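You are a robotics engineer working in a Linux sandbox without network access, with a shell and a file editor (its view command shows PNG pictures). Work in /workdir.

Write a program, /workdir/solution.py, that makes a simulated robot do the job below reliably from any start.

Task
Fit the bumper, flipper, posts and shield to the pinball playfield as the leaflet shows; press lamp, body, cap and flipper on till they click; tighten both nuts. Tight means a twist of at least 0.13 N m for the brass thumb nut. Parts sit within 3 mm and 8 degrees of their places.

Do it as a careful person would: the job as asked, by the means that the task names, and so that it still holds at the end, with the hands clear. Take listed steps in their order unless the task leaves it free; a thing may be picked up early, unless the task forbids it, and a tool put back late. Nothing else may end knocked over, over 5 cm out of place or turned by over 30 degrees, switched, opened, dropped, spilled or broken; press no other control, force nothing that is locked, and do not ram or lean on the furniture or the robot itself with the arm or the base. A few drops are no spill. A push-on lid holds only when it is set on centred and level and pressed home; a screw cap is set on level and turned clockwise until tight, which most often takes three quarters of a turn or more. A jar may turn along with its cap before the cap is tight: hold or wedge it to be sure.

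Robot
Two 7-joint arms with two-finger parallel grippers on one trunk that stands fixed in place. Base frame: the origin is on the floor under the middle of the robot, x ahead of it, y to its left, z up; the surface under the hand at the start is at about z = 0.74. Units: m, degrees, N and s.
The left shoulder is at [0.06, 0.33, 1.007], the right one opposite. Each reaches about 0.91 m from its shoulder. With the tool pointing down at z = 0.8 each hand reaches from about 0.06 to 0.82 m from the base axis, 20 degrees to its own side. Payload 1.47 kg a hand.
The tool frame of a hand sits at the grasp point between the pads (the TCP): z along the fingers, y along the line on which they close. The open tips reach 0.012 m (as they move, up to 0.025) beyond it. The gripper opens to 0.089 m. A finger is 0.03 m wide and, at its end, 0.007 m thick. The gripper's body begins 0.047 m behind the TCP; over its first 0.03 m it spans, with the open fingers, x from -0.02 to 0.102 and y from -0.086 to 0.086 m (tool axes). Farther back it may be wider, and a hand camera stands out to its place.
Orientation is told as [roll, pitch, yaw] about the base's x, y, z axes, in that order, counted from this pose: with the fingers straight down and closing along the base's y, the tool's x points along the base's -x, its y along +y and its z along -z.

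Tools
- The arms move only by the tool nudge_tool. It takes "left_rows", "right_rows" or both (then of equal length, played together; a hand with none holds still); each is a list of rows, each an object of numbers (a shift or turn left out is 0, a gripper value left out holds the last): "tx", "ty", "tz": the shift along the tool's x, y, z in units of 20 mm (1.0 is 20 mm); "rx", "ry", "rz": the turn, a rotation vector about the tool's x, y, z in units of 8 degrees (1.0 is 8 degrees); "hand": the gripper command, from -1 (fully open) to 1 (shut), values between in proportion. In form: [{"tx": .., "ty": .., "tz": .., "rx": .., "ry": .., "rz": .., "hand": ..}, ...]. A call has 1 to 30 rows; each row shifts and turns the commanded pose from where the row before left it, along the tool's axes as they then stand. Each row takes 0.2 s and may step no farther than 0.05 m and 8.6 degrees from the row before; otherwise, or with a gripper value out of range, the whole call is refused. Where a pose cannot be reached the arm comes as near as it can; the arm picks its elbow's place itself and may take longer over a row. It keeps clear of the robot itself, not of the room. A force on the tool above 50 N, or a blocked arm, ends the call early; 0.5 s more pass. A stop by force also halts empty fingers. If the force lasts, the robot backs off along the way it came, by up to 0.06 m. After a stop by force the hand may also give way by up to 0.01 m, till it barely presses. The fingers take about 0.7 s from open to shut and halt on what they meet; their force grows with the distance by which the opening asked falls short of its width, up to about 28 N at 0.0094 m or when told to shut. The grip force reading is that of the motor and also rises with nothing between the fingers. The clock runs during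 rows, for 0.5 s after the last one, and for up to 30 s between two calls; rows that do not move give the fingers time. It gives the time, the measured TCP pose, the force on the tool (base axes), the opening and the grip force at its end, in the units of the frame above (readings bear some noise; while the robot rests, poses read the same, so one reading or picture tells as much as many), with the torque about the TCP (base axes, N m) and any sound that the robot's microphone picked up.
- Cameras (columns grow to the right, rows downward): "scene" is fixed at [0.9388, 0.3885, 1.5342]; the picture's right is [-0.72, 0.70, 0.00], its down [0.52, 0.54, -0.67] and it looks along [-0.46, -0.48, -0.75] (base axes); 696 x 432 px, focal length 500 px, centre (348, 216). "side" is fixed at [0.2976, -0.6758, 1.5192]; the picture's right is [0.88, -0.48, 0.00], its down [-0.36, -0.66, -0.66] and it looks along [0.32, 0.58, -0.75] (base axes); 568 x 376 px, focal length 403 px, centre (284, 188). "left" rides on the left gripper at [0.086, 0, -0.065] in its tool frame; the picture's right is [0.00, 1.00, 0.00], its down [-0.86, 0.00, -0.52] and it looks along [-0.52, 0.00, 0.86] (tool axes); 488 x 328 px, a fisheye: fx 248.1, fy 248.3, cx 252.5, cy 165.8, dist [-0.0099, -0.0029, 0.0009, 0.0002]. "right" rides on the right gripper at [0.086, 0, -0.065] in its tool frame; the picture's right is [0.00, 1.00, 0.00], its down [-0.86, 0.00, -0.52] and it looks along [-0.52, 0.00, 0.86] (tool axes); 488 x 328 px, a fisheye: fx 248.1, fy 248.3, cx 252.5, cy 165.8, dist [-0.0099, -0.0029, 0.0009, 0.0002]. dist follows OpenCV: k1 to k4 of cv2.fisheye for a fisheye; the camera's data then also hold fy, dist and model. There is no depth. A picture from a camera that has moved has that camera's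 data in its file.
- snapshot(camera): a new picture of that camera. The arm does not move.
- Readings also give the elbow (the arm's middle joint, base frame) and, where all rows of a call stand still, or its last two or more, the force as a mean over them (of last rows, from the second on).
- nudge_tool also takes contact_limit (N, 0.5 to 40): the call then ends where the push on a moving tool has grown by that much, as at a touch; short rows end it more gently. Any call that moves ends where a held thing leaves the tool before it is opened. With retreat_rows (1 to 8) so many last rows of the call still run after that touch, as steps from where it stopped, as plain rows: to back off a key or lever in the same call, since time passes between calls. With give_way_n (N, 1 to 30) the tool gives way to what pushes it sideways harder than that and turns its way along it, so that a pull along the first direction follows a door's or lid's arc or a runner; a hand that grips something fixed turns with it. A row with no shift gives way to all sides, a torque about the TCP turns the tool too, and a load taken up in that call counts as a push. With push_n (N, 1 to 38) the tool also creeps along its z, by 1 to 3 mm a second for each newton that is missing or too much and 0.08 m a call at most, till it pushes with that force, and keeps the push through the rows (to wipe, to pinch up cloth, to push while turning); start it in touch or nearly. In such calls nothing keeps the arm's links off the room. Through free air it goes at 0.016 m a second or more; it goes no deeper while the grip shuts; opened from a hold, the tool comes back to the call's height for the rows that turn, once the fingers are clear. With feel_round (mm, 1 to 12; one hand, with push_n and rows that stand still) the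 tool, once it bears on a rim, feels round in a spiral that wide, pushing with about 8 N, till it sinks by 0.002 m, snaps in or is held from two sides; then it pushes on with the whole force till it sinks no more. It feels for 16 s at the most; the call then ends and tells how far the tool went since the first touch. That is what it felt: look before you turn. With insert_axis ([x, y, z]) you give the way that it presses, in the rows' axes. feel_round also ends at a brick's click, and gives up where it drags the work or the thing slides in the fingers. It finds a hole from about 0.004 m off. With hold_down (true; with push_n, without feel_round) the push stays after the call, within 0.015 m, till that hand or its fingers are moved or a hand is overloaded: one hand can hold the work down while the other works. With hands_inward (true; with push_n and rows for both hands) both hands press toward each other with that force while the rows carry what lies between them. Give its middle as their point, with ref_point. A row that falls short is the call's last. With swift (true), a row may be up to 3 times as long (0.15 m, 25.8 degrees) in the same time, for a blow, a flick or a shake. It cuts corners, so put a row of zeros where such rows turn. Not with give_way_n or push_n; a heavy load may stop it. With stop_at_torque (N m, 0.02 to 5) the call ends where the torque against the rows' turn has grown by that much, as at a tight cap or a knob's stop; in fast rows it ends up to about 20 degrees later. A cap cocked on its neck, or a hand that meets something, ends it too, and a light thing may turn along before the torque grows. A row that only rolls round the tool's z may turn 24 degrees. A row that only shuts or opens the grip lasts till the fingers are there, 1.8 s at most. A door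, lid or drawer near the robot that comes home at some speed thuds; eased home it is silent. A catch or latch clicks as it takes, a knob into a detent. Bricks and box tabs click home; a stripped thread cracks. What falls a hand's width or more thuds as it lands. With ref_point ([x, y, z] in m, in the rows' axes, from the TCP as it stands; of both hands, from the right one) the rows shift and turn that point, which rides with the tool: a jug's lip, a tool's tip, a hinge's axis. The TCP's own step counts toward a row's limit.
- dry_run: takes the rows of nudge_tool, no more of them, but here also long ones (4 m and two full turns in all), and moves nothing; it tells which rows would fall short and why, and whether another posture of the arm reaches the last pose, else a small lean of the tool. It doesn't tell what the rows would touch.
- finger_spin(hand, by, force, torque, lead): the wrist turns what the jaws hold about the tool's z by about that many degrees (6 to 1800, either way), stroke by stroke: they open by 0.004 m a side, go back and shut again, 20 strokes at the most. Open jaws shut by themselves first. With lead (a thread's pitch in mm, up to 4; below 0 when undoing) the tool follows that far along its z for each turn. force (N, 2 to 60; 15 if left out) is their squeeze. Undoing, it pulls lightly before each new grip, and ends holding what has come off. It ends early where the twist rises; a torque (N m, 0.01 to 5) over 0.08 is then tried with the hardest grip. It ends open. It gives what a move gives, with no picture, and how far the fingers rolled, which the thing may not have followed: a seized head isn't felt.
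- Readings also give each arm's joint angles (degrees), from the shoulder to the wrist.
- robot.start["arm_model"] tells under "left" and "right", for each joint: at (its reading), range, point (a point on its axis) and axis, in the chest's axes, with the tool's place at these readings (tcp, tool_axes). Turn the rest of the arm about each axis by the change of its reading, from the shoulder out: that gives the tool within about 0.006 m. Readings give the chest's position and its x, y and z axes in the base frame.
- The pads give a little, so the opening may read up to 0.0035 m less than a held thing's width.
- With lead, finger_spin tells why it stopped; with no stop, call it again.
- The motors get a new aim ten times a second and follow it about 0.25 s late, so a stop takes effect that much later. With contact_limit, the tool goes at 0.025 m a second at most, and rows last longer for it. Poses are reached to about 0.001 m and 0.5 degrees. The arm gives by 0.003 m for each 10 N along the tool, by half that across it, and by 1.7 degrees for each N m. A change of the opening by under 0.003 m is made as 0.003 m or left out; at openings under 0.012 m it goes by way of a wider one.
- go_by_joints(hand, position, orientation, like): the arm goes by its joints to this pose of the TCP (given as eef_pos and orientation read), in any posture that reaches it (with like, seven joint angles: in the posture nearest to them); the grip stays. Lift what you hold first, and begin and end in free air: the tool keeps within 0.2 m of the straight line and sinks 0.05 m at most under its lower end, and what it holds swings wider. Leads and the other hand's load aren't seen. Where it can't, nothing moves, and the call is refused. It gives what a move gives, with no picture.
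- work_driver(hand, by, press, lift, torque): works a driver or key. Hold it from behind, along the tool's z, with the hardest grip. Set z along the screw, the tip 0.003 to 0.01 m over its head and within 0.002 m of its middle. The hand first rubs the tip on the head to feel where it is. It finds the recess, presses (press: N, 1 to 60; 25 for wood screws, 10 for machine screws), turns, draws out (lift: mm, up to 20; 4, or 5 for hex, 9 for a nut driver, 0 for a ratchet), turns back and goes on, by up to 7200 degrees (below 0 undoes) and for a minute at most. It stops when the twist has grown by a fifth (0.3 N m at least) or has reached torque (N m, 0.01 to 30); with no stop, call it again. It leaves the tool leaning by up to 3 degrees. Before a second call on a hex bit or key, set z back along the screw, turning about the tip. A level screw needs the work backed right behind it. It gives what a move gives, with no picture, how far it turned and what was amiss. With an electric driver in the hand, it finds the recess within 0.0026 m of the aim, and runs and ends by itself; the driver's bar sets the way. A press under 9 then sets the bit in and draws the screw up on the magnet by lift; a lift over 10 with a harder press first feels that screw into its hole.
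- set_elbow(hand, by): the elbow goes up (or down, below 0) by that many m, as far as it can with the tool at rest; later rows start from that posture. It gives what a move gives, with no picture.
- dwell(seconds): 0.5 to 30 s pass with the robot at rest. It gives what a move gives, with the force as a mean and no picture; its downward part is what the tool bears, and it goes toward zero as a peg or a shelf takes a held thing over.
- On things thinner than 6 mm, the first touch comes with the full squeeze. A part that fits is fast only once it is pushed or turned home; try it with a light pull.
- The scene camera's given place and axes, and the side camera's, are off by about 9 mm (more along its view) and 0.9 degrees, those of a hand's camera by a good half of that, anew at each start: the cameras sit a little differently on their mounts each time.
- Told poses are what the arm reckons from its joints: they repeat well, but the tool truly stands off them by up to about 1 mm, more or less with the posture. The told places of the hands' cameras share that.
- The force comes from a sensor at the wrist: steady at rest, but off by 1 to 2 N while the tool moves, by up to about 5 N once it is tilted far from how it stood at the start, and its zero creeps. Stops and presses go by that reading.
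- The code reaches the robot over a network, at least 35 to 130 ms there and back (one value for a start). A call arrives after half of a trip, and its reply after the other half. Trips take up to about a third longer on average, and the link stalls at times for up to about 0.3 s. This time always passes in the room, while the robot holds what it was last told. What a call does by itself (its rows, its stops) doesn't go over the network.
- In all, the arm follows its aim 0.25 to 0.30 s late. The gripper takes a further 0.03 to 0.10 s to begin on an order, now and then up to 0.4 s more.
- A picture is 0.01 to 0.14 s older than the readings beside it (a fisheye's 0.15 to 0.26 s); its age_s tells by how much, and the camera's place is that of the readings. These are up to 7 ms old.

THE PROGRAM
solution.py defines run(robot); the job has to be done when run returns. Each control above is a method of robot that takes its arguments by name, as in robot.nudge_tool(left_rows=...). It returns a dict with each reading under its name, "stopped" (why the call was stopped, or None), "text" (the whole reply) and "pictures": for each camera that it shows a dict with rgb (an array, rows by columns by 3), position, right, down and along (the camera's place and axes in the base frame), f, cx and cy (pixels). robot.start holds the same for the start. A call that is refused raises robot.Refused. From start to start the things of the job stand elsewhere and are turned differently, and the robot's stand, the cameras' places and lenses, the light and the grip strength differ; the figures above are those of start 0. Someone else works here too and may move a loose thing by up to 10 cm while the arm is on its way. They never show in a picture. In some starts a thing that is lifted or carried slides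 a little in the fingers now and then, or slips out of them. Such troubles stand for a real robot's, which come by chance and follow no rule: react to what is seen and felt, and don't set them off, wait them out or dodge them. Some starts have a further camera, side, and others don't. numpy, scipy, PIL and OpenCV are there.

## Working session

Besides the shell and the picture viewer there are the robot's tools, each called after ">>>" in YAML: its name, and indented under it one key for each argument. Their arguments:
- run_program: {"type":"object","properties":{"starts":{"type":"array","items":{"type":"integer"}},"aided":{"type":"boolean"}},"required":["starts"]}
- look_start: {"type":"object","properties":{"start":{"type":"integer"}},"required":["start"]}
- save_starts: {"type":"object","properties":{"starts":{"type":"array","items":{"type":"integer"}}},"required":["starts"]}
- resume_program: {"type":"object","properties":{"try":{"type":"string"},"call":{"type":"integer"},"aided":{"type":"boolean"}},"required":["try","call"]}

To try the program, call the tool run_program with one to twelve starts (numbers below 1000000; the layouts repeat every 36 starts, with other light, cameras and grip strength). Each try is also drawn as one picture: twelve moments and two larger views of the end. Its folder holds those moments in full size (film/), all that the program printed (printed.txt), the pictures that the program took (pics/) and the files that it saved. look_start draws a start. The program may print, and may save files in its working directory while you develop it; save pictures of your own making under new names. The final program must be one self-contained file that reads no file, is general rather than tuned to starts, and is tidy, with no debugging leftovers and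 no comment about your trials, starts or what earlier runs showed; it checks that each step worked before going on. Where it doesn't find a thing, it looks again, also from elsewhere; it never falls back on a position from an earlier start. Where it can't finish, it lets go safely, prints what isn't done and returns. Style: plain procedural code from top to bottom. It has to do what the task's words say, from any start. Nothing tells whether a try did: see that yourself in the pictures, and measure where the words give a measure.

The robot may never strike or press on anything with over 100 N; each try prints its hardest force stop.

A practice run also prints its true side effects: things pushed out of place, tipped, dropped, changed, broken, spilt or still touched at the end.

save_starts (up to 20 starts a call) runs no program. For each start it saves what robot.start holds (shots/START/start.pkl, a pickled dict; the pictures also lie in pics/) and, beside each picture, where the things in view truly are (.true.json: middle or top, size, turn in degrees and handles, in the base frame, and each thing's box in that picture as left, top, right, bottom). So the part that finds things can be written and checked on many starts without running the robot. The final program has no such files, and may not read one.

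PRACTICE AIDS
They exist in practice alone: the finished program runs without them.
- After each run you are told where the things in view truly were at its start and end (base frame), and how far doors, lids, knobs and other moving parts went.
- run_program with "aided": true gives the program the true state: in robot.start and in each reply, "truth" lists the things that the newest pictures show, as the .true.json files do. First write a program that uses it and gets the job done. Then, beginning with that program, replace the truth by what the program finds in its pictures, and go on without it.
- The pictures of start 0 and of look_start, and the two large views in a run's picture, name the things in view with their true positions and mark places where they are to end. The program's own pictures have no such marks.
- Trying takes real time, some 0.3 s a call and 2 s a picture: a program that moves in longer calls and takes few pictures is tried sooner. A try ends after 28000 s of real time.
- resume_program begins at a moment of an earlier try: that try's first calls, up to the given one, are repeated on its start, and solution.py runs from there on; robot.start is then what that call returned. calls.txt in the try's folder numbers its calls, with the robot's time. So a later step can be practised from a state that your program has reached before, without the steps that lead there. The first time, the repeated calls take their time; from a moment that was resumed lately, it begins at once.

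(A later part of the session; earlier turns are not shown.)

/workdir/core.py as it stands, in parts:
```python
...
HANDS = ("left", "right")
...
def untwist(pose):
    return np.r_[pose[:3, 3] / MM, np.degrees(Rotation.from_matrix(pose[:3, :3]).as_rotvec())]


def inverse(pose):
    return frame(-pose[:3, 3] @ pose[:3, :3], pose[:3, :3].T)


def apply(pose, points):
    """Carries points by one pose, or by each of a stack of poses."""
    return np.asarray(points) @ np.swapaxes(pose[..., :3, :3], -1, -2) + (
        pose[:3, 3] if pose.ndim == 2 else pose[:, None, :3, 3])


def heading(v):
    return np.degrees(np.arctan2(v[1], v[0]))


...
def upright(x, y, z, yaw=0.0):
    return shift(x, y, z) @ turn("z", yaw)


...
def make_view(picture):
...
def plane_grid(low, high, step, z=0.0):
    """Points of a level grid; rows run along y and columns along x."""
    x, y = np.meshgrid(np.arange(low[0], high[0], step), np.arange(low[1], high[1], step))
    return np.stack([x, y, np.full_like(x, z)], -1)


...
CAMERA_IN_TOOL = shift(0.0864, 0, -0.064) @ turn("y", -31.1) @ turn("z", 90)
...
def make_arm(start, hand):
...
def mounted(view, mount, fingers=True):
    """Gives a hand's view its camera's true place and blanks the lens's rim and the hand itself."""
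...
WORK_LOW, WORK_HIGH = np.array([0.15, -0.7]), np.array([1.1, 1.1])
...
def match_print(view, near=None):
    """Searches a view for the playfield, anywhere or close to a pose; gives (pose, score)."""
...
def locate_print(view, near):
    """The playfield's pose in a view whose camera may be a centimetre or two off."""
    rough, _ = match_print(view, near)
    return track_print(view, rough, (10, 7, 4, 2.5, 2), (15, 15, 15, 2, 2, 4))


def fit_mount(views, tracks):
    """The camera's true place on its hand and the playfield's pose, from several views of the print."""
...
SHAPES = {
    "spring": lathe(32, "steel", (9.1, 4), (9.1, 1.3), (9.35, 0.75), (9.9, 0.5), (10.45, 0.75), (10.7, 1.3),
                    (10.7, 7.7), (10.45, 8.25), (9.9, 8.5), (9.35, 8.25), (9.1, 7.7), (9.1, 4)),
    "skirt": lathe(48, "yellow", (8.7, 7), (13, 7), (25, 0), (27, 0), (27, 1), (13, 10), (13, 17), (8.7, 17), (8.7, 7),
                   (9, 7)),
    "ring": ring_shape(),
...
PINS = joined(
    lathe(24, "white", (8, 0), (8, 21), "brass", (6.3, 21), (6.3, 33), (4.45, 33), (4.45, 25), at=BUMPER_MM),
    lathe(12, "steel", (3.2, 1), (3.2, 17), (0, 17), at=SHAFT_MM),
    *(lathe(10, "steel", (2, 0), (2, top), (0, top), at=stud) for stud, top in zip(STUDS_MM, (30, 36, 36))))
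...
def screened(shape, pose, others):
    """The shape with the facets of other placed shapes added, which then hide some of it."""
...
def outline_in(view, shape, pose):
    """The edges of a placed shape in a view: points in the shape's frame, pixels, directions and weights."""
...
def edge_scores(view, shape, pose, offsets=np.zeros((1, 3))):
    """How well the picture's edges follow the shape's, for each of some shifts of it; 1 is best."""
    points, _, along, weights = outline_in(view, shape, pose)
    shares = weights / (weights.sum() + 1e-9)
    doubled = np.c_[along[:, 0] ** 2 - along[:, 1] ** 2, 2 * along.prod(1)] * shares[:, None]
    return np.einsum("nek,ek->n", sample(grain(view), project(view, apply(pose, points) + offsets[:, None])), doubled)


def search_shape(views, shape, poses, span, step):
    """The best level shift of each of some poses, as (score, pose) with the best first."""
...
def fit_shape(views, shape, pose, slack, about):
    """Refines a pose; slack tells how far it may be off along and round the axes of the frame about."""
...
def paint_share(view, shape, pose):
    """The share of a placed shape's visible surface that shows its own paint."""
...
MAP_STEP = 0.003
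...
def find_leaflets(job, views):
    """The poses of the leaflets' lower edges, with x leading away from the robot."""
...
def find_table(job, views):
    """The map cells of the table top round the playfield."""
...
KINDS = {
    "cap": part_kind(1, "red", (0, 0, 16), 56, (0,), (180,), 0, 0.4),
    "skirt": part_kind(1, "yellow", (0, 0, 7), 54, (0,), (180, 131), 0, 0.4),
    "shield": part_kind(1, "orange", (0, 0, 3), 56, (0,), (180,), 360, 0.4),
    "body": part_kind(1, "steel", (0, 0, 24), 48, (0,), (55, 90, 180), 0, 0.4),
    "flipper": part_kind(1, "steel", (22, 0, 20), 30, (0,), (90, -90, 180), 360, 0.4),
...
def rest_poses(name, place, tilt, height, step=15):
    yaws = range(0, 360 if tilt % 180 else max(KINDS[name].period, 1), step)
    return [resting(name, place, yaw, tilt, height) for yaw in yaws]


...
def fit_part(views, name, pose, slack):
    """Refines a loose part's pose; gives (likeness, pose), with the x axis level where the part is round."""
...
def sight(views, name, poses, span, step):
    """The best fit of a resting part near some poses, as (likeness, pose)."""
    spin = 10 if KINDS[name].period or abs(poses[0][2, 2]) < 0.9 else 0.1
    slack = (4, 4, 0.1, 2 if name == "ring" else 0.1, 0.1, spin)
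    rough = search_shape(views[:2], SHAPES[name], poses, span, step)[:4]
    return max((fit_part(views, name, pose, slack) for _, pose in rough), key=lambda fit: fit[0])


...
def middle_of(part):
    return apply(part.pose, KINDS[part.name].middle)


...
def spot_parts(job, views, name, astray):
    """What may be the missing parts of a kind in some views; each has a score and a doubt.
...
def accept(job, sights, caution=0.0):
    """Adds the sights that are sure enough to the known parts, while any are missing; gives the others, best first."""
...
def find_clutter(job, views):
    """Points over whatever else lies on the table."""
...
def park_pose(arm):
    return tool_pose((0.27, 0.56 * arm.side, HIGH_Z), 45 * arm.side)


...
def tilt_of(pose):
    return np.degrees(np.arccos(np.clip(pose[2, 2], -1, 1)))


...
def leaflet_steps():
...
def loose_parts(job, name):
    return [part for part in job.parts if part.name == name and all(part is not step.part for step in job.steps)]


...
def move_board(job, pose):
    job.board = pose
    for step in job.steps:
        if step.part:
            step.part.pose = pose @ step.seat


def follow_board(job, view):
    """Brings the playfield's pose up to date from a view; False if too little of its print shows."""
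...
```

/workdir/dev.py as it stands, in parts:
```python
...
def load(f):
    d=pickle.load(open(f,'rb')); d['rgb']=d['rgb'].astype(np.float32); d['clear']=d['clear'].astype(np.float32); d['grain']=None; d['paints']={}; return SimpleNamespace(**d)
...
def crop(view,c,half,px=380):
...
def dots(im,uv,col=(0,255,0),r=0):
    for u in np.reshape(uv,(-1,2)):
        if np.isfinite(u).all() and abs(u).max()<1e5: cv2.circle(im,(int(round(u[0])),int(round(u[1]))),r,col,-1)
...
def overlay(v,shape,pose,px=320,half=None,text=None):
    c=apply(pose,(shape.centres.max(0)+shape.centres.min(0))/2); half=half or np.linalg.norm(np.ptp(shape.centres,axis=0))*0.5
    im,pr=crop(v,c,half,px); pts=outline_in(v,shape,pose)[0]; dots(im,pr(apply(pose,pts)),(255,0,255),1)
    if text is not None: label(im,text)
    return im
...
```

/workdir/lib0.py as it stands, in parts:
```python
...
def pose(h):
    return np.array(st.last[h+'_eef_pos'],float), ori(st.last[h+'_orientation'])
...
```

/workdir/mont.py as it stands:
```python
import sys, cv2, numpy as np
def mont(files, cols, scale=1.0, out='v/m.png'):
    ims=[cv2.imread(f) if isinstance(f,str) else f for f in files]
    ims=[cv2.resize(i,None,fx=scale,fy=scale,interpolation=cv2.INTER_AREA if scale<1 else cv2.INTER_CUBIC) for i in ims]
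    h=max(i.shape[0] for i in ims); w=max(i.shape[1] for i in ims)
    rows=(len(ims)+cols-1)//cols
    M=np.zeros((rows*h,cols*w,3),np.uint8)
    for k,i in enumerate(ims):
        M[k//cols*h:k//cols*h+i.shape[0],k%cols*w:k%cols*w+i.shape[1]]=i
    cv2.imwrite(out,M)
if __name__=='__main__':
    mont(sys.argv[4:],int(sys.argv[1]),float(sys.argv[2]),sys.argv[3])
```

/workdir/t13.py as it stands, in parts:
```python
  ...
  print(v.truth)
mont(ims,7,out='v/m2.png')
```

View /workdir/runs/025_start104/film.png

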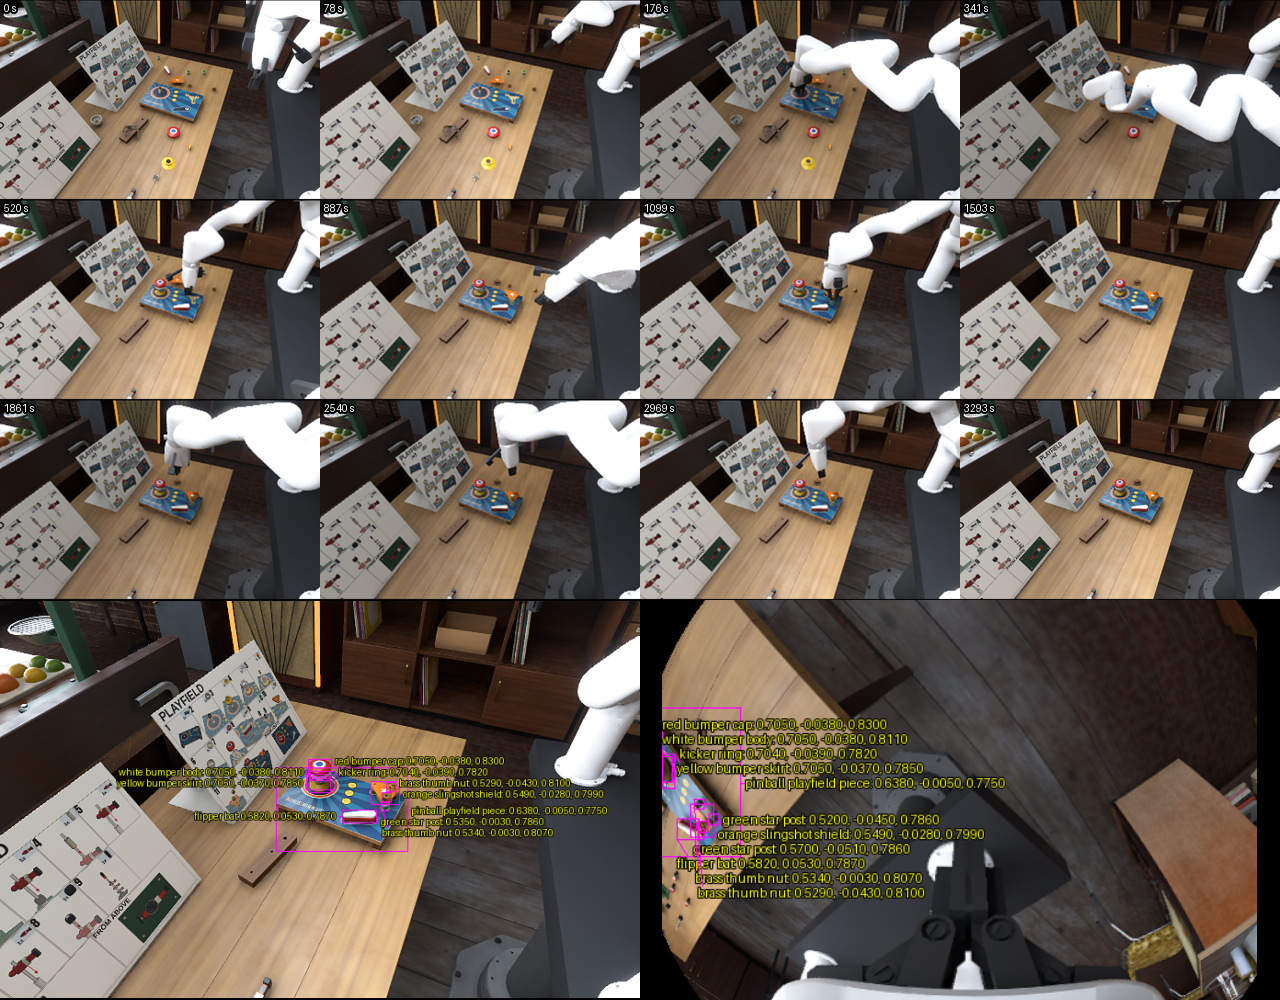

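```bash
cd /workdir && cat > pics.py <<'EOF'
import sys,glob,cv2
from mont import mont
def pics(run):
    fs=sorted([f for f in glob.glob(f'runs/{run}/pics/*.png') if '/000_' not in f],key=lambda f:int(f.split('/')[-1].split('_')[0]))
    cs=[l.split() for l in open(f'runs/{run}/calls.txt') if 'snapshot' in l]
    return [(int(c[0]),float(c[1]),f) for c,f in zip(cs,fs)]
if __name__=='__main__':
    run,a,b=sys.argv[1],float(sys.argv[2]),float(sys.argv[3]); sc=float(sys.argv[4]) if len(sys.argv)>4 else 0.6
    ims=[]
    for n,t,f in pics(run):
        if a<=t<=b:
            im=cv2.imread(f); cv2.putText(im,f'{n} {t:.0f}s {f.split("/")[-1][:-4]}',(60,20),0,.7,(0,255,255),2); ims.append(im)
    print(len(ims)); mont(ims[:30],int(1500/488/sc),sc)
EOF
python3 pics.py 025_start104 700 1330
```

```text
54
```

View /workdir/v/m.png

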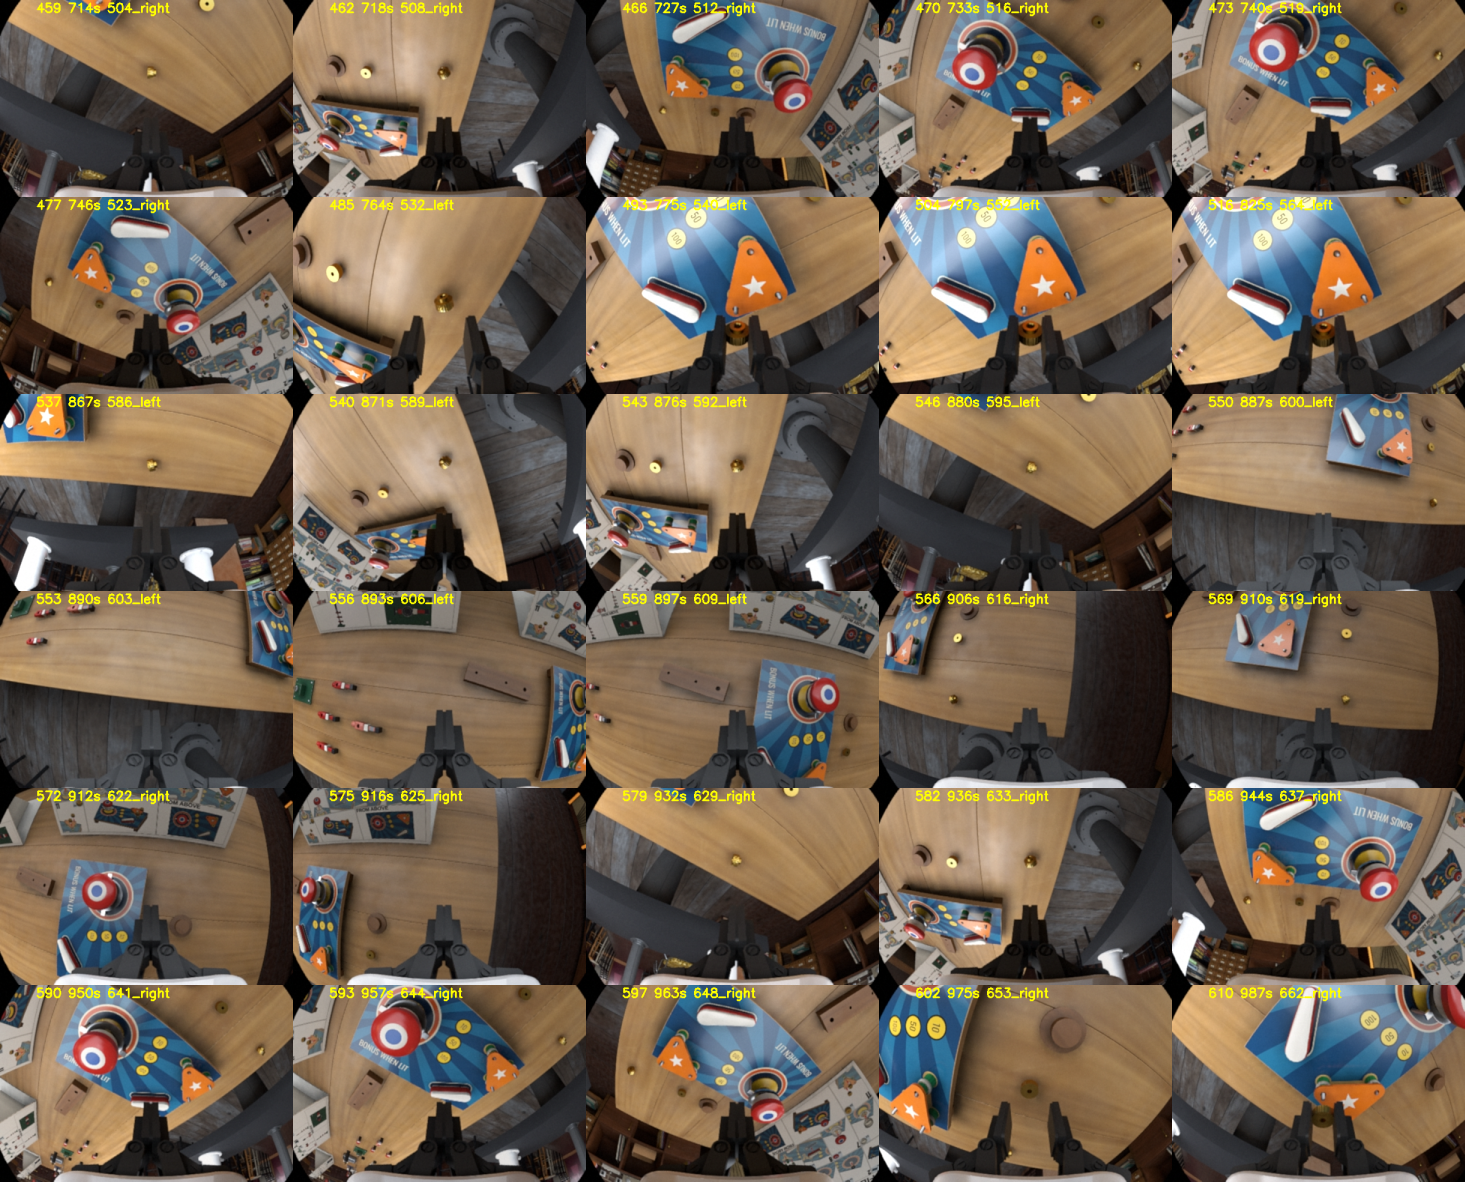

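```bash
cd /workdir && python3 pics.py 025_start104 560 700 0.6; cp v/m.png v/m1.png; python3 - <<'EOF'
import cv2
from pics import *
P={n:f for n,t,f in pics('025_start104')}
ims=[]
for n,(x,y) in [(459,(252,120)),(462,(252,120)),(485,(252,172)),(493,(252,225)),(504,(252,225)),(537,(252,120)),(540,(252,115)),(543,(252,120)),(546,(252,120)),(610,(252,215))]:
    im=cv2.imread(P[n])[y-30:y+30,x-30:x+30]; im=cv2.resize(im,None,fx=4.5,fy=4.5,interpolation=cv2.INTER_CUBIC); cv2.putText(im,str(n),(5,20),0,.6,(255,255,255),2); ims.append(im)
mont(ims,5,1,'v/m2.png')
EOF
```

```text
20
```

View /workdir/v/m1.png

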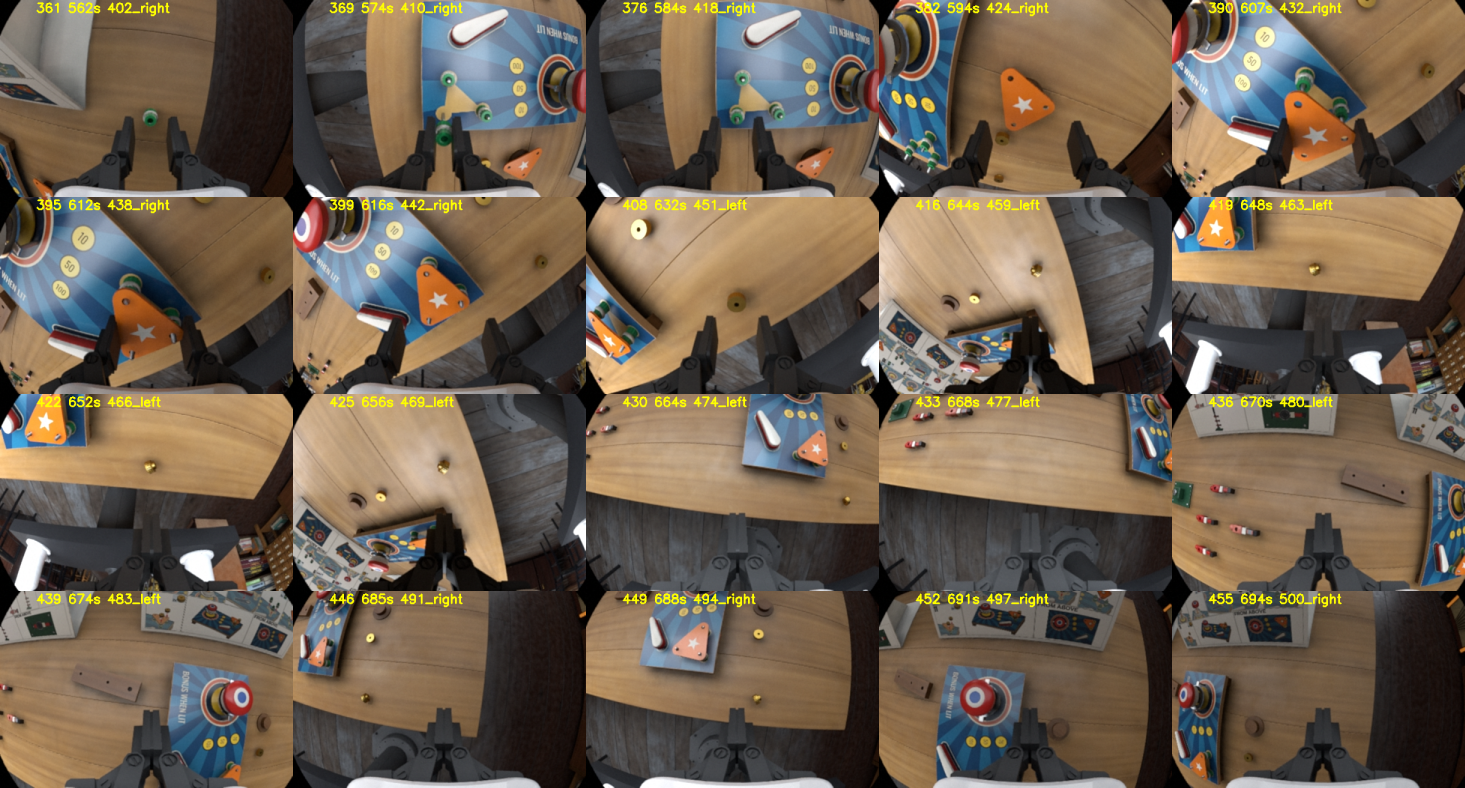

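View /workdir/v/m2.png

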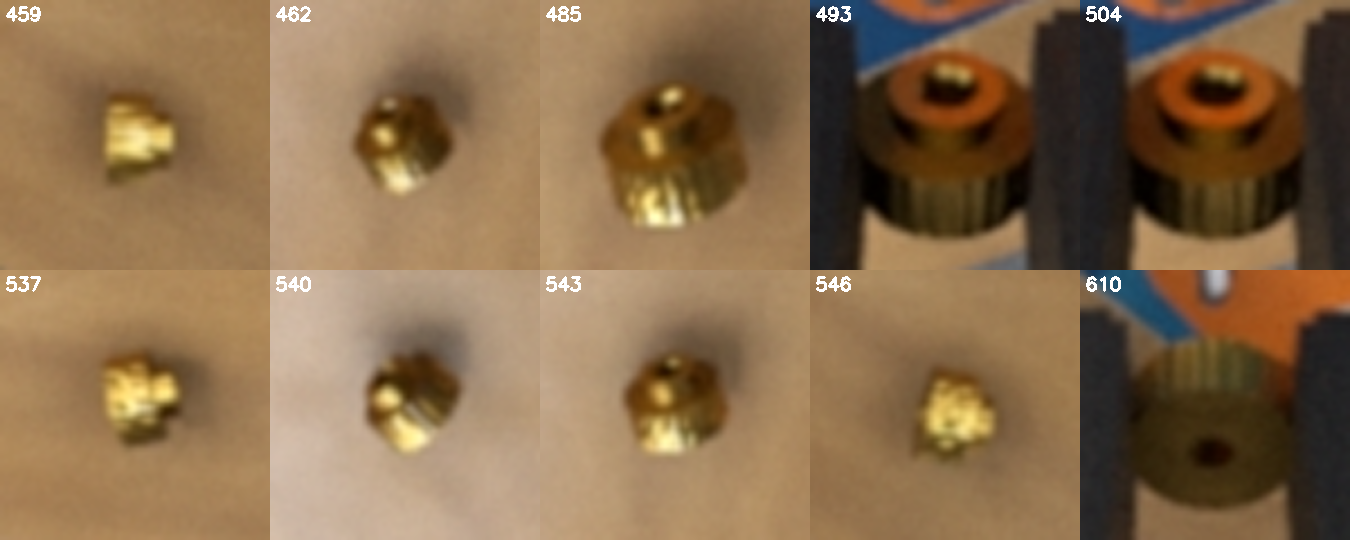

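```bash
cd /workdir && cat > replay.py <<'EOF'
from dev import *
import json
from pics import pics
builtins.note=lambda *a:print(*a); builtins.true_offset=lambda *a:''; builtins.keep=lambda *a,**k:None; builtins.JOB=None
def raw(f,opening=0.0):
    p=json.load(open(f[:-4]+'.json')); p['rgb']=cv2.imread(f)[...,::-1]
    v=make_view(p); v.hand=f[:-4].split('_')[-1]; v.tool=v.told@inverse(CAMERA_IN_TOOL); v.opening=opening
    return v
def rebuild(run,last):
    "job after the survey, whose last picture is call number last"
    P={n:f for n,t,f in pics(run)}
    c=f'runs/{run}/rebuilt.pk'
    if os.path.exists(c): job=pickle.load(open(c,'rb'))
    else:
        st=pickle.load(open('shots/0/start.pkl','rb'))
        job=SimpleNamespace(arms={h:make_arm(st,h) for h in HANDS},steps=leaflet_steps(),parts=[],misses=[],leaflets=[],clutter=np.zeros((0,3)),table=np.ones(plane_grid(WORK_LOW,WORK_HIGH,MAP_STEP).shape[:2],np.uint8))
        job.board=max((match_print(raw(f'runs/{run}/pics/000_{h}.png')) for h in HANDS),key=lambda m:m[1])[0]
        views=[]
        for h,arm in job.arms.items():
            vs=[mounted(raw(f),np.eye(4)) for n,f in P.items() if n<=last and h in f]
            tr=[locate_print(v,job.board) for v in vs[:6]]
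            arm.mount,b=fit_mount(*zip(*[(v,t) for v,t in zip(vs,tr) if t.share>0.4])); job.board=upright(*b[:3,3],heading(b[:,0])); arm.aim=park_pose(arm)
            views+=[mounted(v,arm.mount) for v in vs]
        job.home=job.board[:2,3]; job.leaflets=find_leaflets(job,views); job.table=find_table(job,views)
        for name in KINDS: accept(job,spot_parts(job,views,name,False))
        job.clutter=find_clutter(job,views); pickle.dump(job,open(c,'wb'))
    def view(n,opening=0.0):
        v=raw(P[n],opening); return mounted(v,job.arms[v.hand].mount)
    return job,view
def fitted(job,k):
    "marks the first k steps as done"
    for s in job.steps[:k]:
        s.part=loose_parts(job,s.name)[0]; s.done=True
    move_board(job,job.board)
EOF
cat > t62.py <<'EOF'
from replay import *
job,view=rebuild('025_start104',70); fitted(job,11)
ims=[]
for pair in [(416,419),(422,425),(459,462),(537,540)]:
    vs=[view(n) for n in pair]
    # triangulate from the picture's centre
    job.parts=[p for p in job.parts if p.name!='nut' or p.pose[0,3]>0.5]
    S=spot_parts(job,vs,'nut',True); print(pair,[(round(s.score,2),middle_of(s),round(tilt_of(s.pose))) for s in S])
    s=min(S,key=lambda s:np.linalg.norm(middle_of(s)[:2]-(0.447,-0.172)))
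    for tilt in (0,90,180):
        sc,p=sight(vs,'nut',rest_poses('nut',middle_of(s),tilt,0),0.012,0.001)
        print('  ',tilt,round(sc,2),[round(float(edge_scores(v,SHAPES['nut'],p)[0]),2) for v in vs],[round(float(paint_share(v,SHAPES['nut'],p)),2) for v in vs],apply(p,(0,0,.0065)))
        if tilt<100: ims+=[overlay(v,SHAPES['nut'],p,180,text=f'{tilt} {sc:.2f}') for v in vs]
mont(ims,8)
EOF
grep -n "" runs/025_start104/calls.txt | sed -n 64,80p | cut -d: -f2; time python3 t62.py
```

```text
64 85.6 s dwell
65 85.6 s snapshot
66 87.7 s go_by_joints
67 88.8 s dwell
68 88.8 s snapshot
69 120.5 s go_by_joints
70 122.2 s go_by_joints
71 124.8 s go_by_joints
72 127.4 s go_by_joints
73 128.5 s dwell
74 128.6 s snapshot
75 131.8 s go_by_joints
76 134.8 s go_by_joints
77 135.9 s dwell
78 135.9 s snapshot
79 149.2 s nudge_tool
80 151.6 s go_by_joints
   found cap 0.86 [0.581 0.165 0.756] 0 
   found skirt 0.77 [0.565 0.307 0.747] 0 
   found shield 0.75 [ 0.649 -0.181  0.761] 0 
   found body 0.54 [0.922 0.208 0.764] 0 
   found flipper 0.76 [ 0.732 -0.269  0.76 ] 0 
   found post 0.43 [ 0.607 -0.28   0.755] 0 
   found post 0.41 [ 0.521 -0.305  0.755] 0 
   found post 0.33 [ 0.821 -0.384  0.755] 0 
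   found nut 0.76 [ 0.576 -0.166  0.75 ] 0 
   found nut 0.66 [ 0.447 -0.173  0.75 ] 0 
   found lamp 0.43 [0.5   0.213 0.746] 90 
   found ring 0.48 [0.752 0.215 0.774] 35 
   found spring 0.42 [0.59  0.376 0.745] 0 
(416, 419) [(np.float64(0.36), array([ 0.441, -0.16 ,  0.75 ]), 0), (np.float64(0.19), array([ 0.623, -0.072,  0.784]), 0), (np.float64(0.19), array([ 0.619, -0.044,  0.784]), 0), (np.float64(0.16), array([ 0.618, -0.014,  0.784]), 0)]
   0 0.32 [0.34, 0.48] [0.59, 0.83] [ 0.441 -0.159  0.747]
   90 0.29 [0.24, 0.44] [0.74, 0.88] [ 0.44  -0.162  0.75 ]
   180 0.24 [0.43, 0.29] [0.45, 0.79] [ 0.438 -0.163  0.746]
(422, 425) [(np.float64(0.32), array([ 0.44 , -0.159,  0.75 ]), 90), (np.float64(0.2), array([ 0.623, -0.072,  0.784]), 0), (np.float64(0.21), array([ 0.619, -0.044,  0.784]), 0), (np.float64(0.21), array([ 0.605, -0.028,  0.784]), 0)]
   0 0.31 [0.51, 0.27] [0.79, 0.63] [ 0.441 -0.159  0.747]
   90 0.32 [0.36, 0.36] [0.94, 0.77] [ 0.442 -0.162  0.75 ]
   180 0.21 [0.25, 0.38] [0.77, 0.5] [ 0.438 -0.162  0.746]
(459, 462) [(np.float64(0.32), array([ 0.44 , -0.159,  0.75 ]), 0), (np.float64(0.19), array([ 0.612, -0.085,  0.784]), 0), (np.float64(0.17), array([ 0.613, -0.022,  0.777]), 180), (np.float64(0.18), array([ 0.611, -0.057,  0.784]), 0)]
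   0 0.32 [0.4, 0.43] [0.69, 0.72] [ 0.44  -0.159  0.746]
   90 0.27 [0.31, 0.35] [0.71, 0.83] [ 0.44  -0.162  0.75 ]
   180 0.23 [0.38, 0.29] [0.57, 0.72] [ 0.442 -0.157  0.746]
(537, 540) [(np.float64(0.31), array([ 0.439, -0.16 ,  0.75 ]), 0), (np.float64(0.19), array([ 0.627, -0.068,  0.784]), 0), (np.float64(0.17), array([ 0.611, -0.024,  0.784]), 0), (np.float64(0.19), array([ 0.623, -0.04 ,  0.784]), 0)]
   0 0.33 [0.42, 0.48] [0.74, 0.62] [ 0.439 -0.161  0.747]
   90 0.28 [0.33, 0.37] [0.78, 0.7] [ 0.437 -0.163  0.75 ]
   180 0.24 [0.29, 0.45] [0.74, 0.44] [ 0.435 -0.165  0.746]
real	0m52.278s
user	0m55.176s
sys	0m0.638s
```

View /workdir/v/m.png

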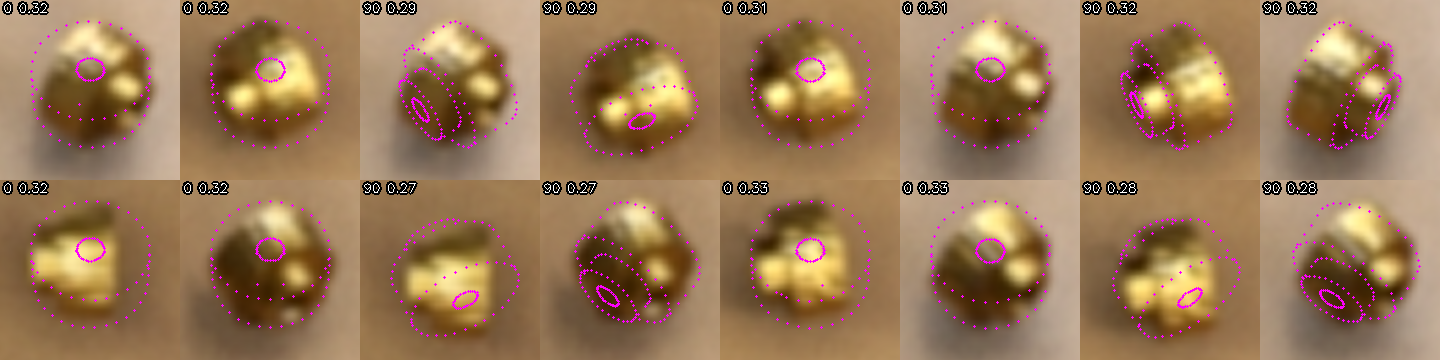

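```bash
cd /workdir && cat > t63.py <<'EOF'
from replay import *
job,view=rebuild('025_start104',70); fitted(job,11)
ims=[]
for vs in ([view(485,0.033)],[view(485,0.033),view(459),view(462)]):
    for tilt in (0,45,90,180):
        sc,p=sight(vs,'nut',rest_poses('nut',np.array([0.44,-0.16]),tilt,0),0.012,0.001)
        print('  ',tilt,round(sc,2),[round(float(edge_scores(v,SHAPES['nut'],p)[0]),2) for v in vs],[round(float(paint_share(v,SHAPES['nut'],p)),2) for v in vs],apply(p,(0,0,.0065)),round(heading(p[:,2])))
        ims+=[overlay(v,SHAPES['nut'],p,180,text=f'{tilt} {sc:.2f}') for v in vs]
builtins.note=lambda *a:None
job,view=rebuild('025_start121',70)
for n,op in ((93,.021),(105,.035),(110,0),(115,0)):
    v=view(n,op); print(n,follow_board(job,v)); step=job.steps[0]; pose=job.board@step.seat
    shape=screened(SHAPES['spring'],pose,[(PINS,job.board)])
    e,p=fit_shape([v],shape,pose,(0.5,0.5,0.5,1,1,1.5),pose); print('  ',e,paint_share(v,shape,p),untwist(inverse(pose)@p))
    ims.append(overlay(v,shape,p,180,0.016,text=f'{n} {e:.2f}'));ims.append(crop(v,apply(pose,(0,0,.004)),0.016,180)[0])
    im,pr=crop(v,apply(pose,(0,0,.004)),0.016,180); dots(im,pr(apply(p,outline_in(v,shape,p)[0])),(255,0,255),1); ims[-2]=im
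mont(ims,8)
EOF
python3 t63.py
```

```text
   0 0.37 [0.41] [0.89] [ 0.44  -0.159  0.746] 175
   45 0.45 [0.49] [0.9] [ 0.441 -0.159  0.749] -84
   90 0.46 [0.49] [0.93] [ 0.44  -0.159  0.75 ] -61
   180 0.17 [0.26] [0.57] [ 0.438 -0.165  0.747] 133
   0 0.33 [0.41, 0.38, 0.42] [0.89, 0.69, 0.73] [ 0.44  -0.159  0.746] 161
   45 0.37 [0.45, 0.4, 0.44] [0.9, 0.8, 0.78] [ 0.442 -0.159  0.749] -94
   90 0.29 [0.45, 0.19, 0.32] [0.95, 0.92, 0.81] [ 0.442 -0.162  0.75 ] 120
   180 0.19 [0.17, 0.45, 0.2] [0.63, 0.65, 0.55] [ 0.443 -0.163  0.747] -56
93 True
   -0.00589272478609959 0.9334299715609174 [-0.603 -0.092  0.1   -0.118 -0.39   0.017]
105 True
   0.25096372293936287 0.8801957819745341 [ 0.035  0.161 -0.036  0.089  0.01   0.066]
110 True
   0.1840066487962033 0.9999999773527505 [-0.136  0.364  0.233 -0.003 -0.112  0.003]
115 True
   0.29889350565436756 0.9999999775094063 [ 0.359  0.251  0.251  0.108  0.051 -0.008]
```

View /workdir/v/m.png

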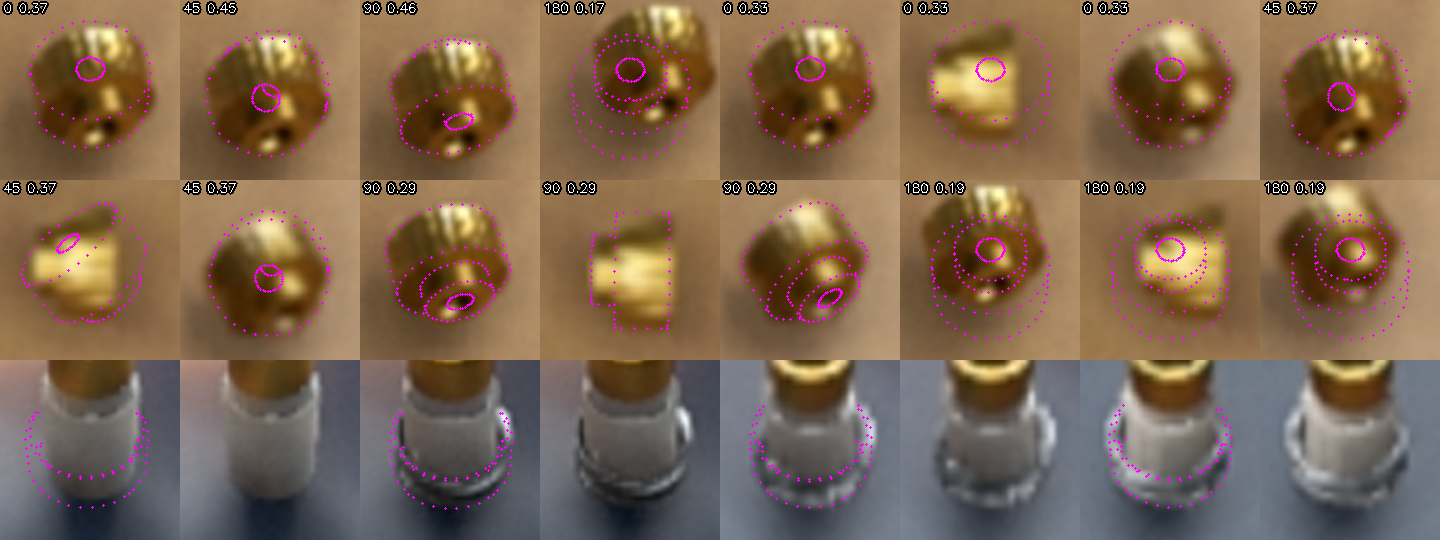

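```bash
cd /workdir && grep -H "found.*true" runs/02[2-4]_*/log.txt | sed 's/runs\///; s/\/log.txt:   found//; s/_start/\//' | awk '{gsub(/[\[\]]/," "); print $1,$2,$3,$7,"true",$NF}' | sort -k2,2 -s | awk '{printf "%s | ", $0} END{print ""}'; for r in runs/02[24]_*; do echo -n "$(basename $r | sed 's/_start/\//'):$(grep -c 'left the tool\|slipped' $r/log.txt) "; done; grep -h '!!' runs/02[24]_*/log.txt | cut -c10-90 | sed 's/^[0-9 ]*//' | sort | uniq -c | sort -rn | head -8
```

```text
023/1 body 0.7 55 true 55 | 023/1 body 0.77 0 true 0 | 023/4 body 0.67 55 true 54 | 023/4 body 0.71 180 true 180 | 023/5 body 0.77 55 true 54 | 023/5 body 0.78 0 true 0 | 023/7 body 0.8 0 true 0 | 023/7 body 0.81 55 true 54 | 023/7 body 0.76 0 true 0 | 023/2 cap 0.71 180 true 180 | 023/2 cap 0.89 0 true 0 | 023/21 cap 0.83 0 true 0 | 023/4 cap 0.86 0 true 0 | 023/6 cap 0.86 0 true 0 | 023/1 flipper 0.57 92 true 90 | 023/1 flipper 0.87 0 true 0 | 023/2 flipper 0.73 90 true 90 | 023/2 flipper 0.64 91 true 90 | 023/2 flipper 0.83 0 true 0 | 023/5 flipper 0.56 109 true 90 | 023/5 flipper 0.66 91 true 90 | 023/5 flipper 0.81 0 true 0 | 023/6 flipper 0.58 92 true 90 | 023/6 flipper 0.61 92 true 90 | 023/6 flipper 0.78 180 true 0 | 023/6 flipper 0.66 90 true 90 | 023/6 flipper 0.66 90 true 90 | 023/6 flipper 0.66 90 true 90 | 023/6 flipper 0.69 90 true 90 | 023/6 flipper 0.79 180 true 0 | 023/6 flipper 0.57 91 true 90 | 023/6 flipper 0.8 0 true 0 | 024/48 flipper 0.85 0 true 0 | 022/23 lamp 0.64 90 true 90 | 022/23 lamp 0.51 90 true 90 | 022/26 lamp 0.45 90 true 90 | 022/33 lamp 0.54 90 true 90 | 023/18 lamp 0.46 90 true 90 | 023/19 lamp 0.46 90 true 90 | 023/19 lamp 0.53 90 true 90 | 023/21 lamp 0.51 90 true 90 | 023/33 lamp 0.51 90 true 90 | 023/6 lamp 0.37 90 true 90 | 024/44 lamp 0.52 90 true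 90 | 024/47 lamp 0.55 90 true 90 | 024/48 lamp 0.46 90 true 90 | 024/49 lamp 0.46 90 true 90 | 024/53 lamp 0.46 90 true 90 | 024/53 lamp 0.43 90 true 90 | 024/69 lamp 0.69 90 true 90 | 024/69 lamp 0.59 90 true 90 | 022/26 nut 0.71 0 true 180 | 022/33 nut 0.64 0 true 0 | 022/33 nut 0.55 0 true 0 | 022/33 nut 0.71 0 true 0 | 022/33 nut 0.68 0 true 0 | 022/33 nut 0.67 0 true 0 | 022/33 nut 0.67 0 true 0 | 022/33 nut 0.69 0 true 0 | 022/33 nut 0.68 0 true 0 | 022/33 nut 0.62 0 true 0 | 022/33 nut 0.69 0 true 0 | 022/33 nut 0.69 0 true 0 | 022/33 nut 0.62 0 true 0 | 022/33 nut 0.63 0 true 0 | 022/33 nut 0.58 180 true 0 | 022/33 nut 0.55 180 true 0 | 022/33 nut 0.66 0 true 0 | 022/33 nut 0.59 180 true 0 | 023/1 nut 0.57 0 true 0 | 023/2 nut 0.45 90 true 90 | 023/2 nut 0.37 90 true 90 | 023/2 nut 0.46 90 true 90 | 023/2 nut 0.49 0 true 0 | 023/2 nut 0.78 0 true 0 | 023/20 nut 0.82 0 true 0 | 023/33 nut 0.41 180 true 0 | 023/33 nut 0.34 0 true 0 | 023/33 nut 0.32 0 true 0 | 023/5 nut 0.43 90 true 90 | 023/5 nut 0.57 0 true 0 | 023/6 nut 0.32 90 true 90 | 023/6 nut 0.45 90 true 90 | 023/6 nut 0.77 0 true 0 | 023/6 nut 0.44 90 true 90 | 023/6 nut 0.77 0 true 0 | 024/47 nut 0.85 0 true 0 | 024/47 nut 0.8 0 true 0 | 024/47 nut 0.82 0 true 0 | 024/47 nut 0.81 0 true 0 | 024/47 nut 0.83 0 true 0 | 024/47 nut 0.82 0 true 0 | 024/47 nut 0.83 0 true 0 | 024/47 nut 0.81 0 true 0 | 024/47 nut 0.89 0 true 0 | 024/47 nut 0.9 0 true 0 | 024/47 nut 0.89 0 true 0 | 024/47 nut 0.89 0 true 0 | 024/47 nut 0.9 0 true 0 | 024/47 nut 0.89 0 true 0 | 024/47 nut 0.9 0 true 0 | 022/15 post 0.62 0 true 0 | 022/15 post 0.66 0 true 0 | 023/1 post 0.54 90 true 94 | 023/1 post 0.65 0 true 0 | 023/2 post 0.54 90 true 94 | 023/2 post 0.61 90 true 94 | 023/2 post 0.65 0 true 0 | 023/2 post 0.63 0 true 0 | 023/20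 post 0.67 0 true 0 | 023/21 post 0.55 0 true 0 | 023/5 post 0.52 90 true 94 | 023/5 post 0.62 0 true 0 | 023/6 post 0.56 90 true 94 | 023/6 post 0.6 90 true 94 | 023/6 post 0.71 0 true 0 | 023/6 post 0.63 0 true 0 | 023/7 post 0.63 0 true 0 | 024/47 post 0.53 0 true 0 | 022/23 ring 0.37 2 true 57 | 022/23 ring 0.3 59 true 57 | 022/23 ring 0.43 57 true 57 | 022/31 ring 0.46 56 true 57 | 023/2 ring 0.39 57 true 57 | 023/6 ring 0.56 180 true 180 | 023/6 ring 0.3 57 true 57 | 023/6 ring 0.34 55 true 57 | 023/6 ring 0.2 36 true 57 | 023/6 ring 0.35 56 true 57 | 023/6 ring 0.31 58 true 57 | 023/6 ring 0.3 59 true 57 | 023/6 ring 0.26 0 true 57 | 023/6 ring 0.26 2 true 57 | 023/6 ring 0.2 179 true 57 | 024/44 ring 0.46 57 true 57 | 024/50 ring 0.51 56 true 57 | 024/58 ring 0.53 57 true 57 | 022/33 shield 0.81 0 true 0 | 022/33 shield 0.81 0 true 0 | 022/33 shield 0.81 0 true 0 | 022/33 shield 0.74 0 true 0 | 022/33 shield 0.75 0 true 0 | 022/33 shield 0.81 0 true 0 | 022/33 shield 0.77 0 true 0 | 022/33 shield 0.81 0 true 0 | 022/33 shield 0.8 0 true 0 | 022/33 shield 0.81 0 true 0 | 023/33 shield 0.8 0 true 0 | 023/33 shield 0.8 0 true 0 | 023/33 shield 0.8 0 true 0 | 023/33 shield 0.8 0 true 0 | 023/33 shield 0.8 0 true 0 | 023/33 shield 0.79 0 true 0 | 023/33 shield 0.8 0 true 0 | 023/33 shield 0.8 0 true 0 | 023/33 shield 0.77 0 true 0 | 023/33 shield 0.55 0 true 0 | 023/4 shield 0.61 180 true 180 | 023/4 shield 0.85 180 true 180 | 023/4 shield 0.71 0 true 0 | 023/7 shield 0.76 0 true 0 | 024/69 shield 0.77 0 true 0 | 024/69 shield 0.76 0 true 0 | 024/69 shield 0.62 0 true 0 | 024/69 shield 0.67 0 true 0 | 022/27 skirt 0.88 0 true 0 | 022/32 skirt 0.93 180 true 180 | 022/32 skirt 0.95 180 true 180 | 022/32 skirt 0.94 180 true 180 | 022/32 skirt 0.94 180 true 180 | 022/32 skirt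 0.95 180 true 180 | 023/18 skirt 0.82 0 true 0 | 023/4 skirt 0.84 0 true 0 | 023/1 spring 0.58 0 true 0 | 023/24 spring 0.64 0 true 0 | 023/5 spring 0.58 0 true 0 | 024/48 spring 0.58 0 true 0 | 024/81 spring 0.49 0 true 0 | 
022/15:1 022/23:0 022/26:3 022/27:0 022/28:0 022/29:0 022/30:0 022/31:2 022/32:2 022/33:4 022/34:0 022/35:0 024/39:0 024/44:2 024/46:0 024/47:2 024/48:0 024/49:0 024/50:0 024/53:0 024/58:0 024/69:3 024/72:0 024/81:0      15 ['stopped in row 4 (right hand): the torque grew by the amount asked; the comman
     12 ['stopped in row 10 (right hand): the torque grew by the amount asked; the comma
     11 ['stopped in row 5 (right hand): the torque grew by the amount asked; the comman
      8 ['stopped in row 9 (right hand): the torque grew by the amount asked; the comman
      8 ['stopped in row 8 (right hand): the torque grew by the amount asked; the comman
      8 ['stopped in row 6 (left hand): the torque grew by the amount asked; the command
      8 ['stopped in row 10 (left hand): the torque grew by the amount asked; the comman
      7 ['stopped in row 7 (left hand): the torque grew by the amount asked; the command
```

```bash
cd /workdir && nproc && cat > t64.py <<'EOF'
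# builds a set of close view pairs with candidate fits
from replay import *
from multiprocessing import Pool
builtins.note=lambda *a:None
cv2.setNumThreads(1)
def cands(views,name,place,height=0):
    k=KINDS[name]; out=[]
    for tilt in k.tilts+k.fallen+((45,) if name=='nut' else ()):
        poses=rest_poses(name,place,tilt,height); span=0.036 if name=='ring' else 0.006+0.35*k.size
        spin = 10 if k.period or abs(poses[0][2, 2]) < 0.9 else 0.1
        slack = (4, 4, 0.1, 2 if name == "ring" else 0.1, 0.1, spin)
        for r,(s,p) in enumerate(search_shape(views,SHAPES[name],poses,span,min(.002,span/9))[:12]):
            sc,p=fit_part(views,name,p,slack); out.append((tilt,r,sc,p))
    return out
def one(a):
    tag,name,tilt,place,vs=a
    vs=[load(v) if isinstance(v,str) else v for v in vs]
    c=cands(vs,name,np.array(place))
    for v in vs: v.paints={}; v.grain=None
    return tag,name,tilt,place,vs,c
if __name__=='__main__':
    J=[]
    for d in sorted(glob.glob('runs/02[34]_*')):
        fs=sorted(glob.glob(d+'/*__close.pkl')); i=0; seen=set()
        while i+1<len(fs):
            a,b=load(fs[i]),load(fs[i+1]); pa,pb=(apply(v.told,(0,-0.04,0.22)) for v in (a,b))
            if np.linalg.norm(pa-pb)>0.02: i+=1; continue
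            for t in a.truth:
                k=KIND.get(t['name'])
                if k in('nut','ring','post','spring','flipper') and np.linalg.norm((t['centre']-pa)[:2])<0.05 and t['centre'][2]<0.766:
                    key=(k,tuple(np.round(t['centre'],2)))
                    if key not in seen and not (d.endswith('start47') and len(seen)>3): seen.add(key); J.append((d[5:]+'/'+fs[i].split('/')[-1][:3],k,t['tilt'],t['centre'],fs[i:i+2]))
            i+=2
    job,view=rebuild('025_start104',70)
    for pair in [(416,419),(422,425),(459,462),(537,540),(543,546),(579,582)]: J.append((f'104/{pair[0]}','nut',90,(0.44,-0.16,0.75),[view(n) for n in pair]))
    print(len(J))
    with Pool(4) as p: R=p.map(one,J,1)
    pickle.dump(R,open('v/pairs.pk','wb'))
EOF
time OMP_NUM_THREADS=1 OPENBLAS_NUM_THREADS=1 python3 t64.py
```

```text
2
77
real	2m31.833s
user	4m35.199s
sys	0m19.688s
```

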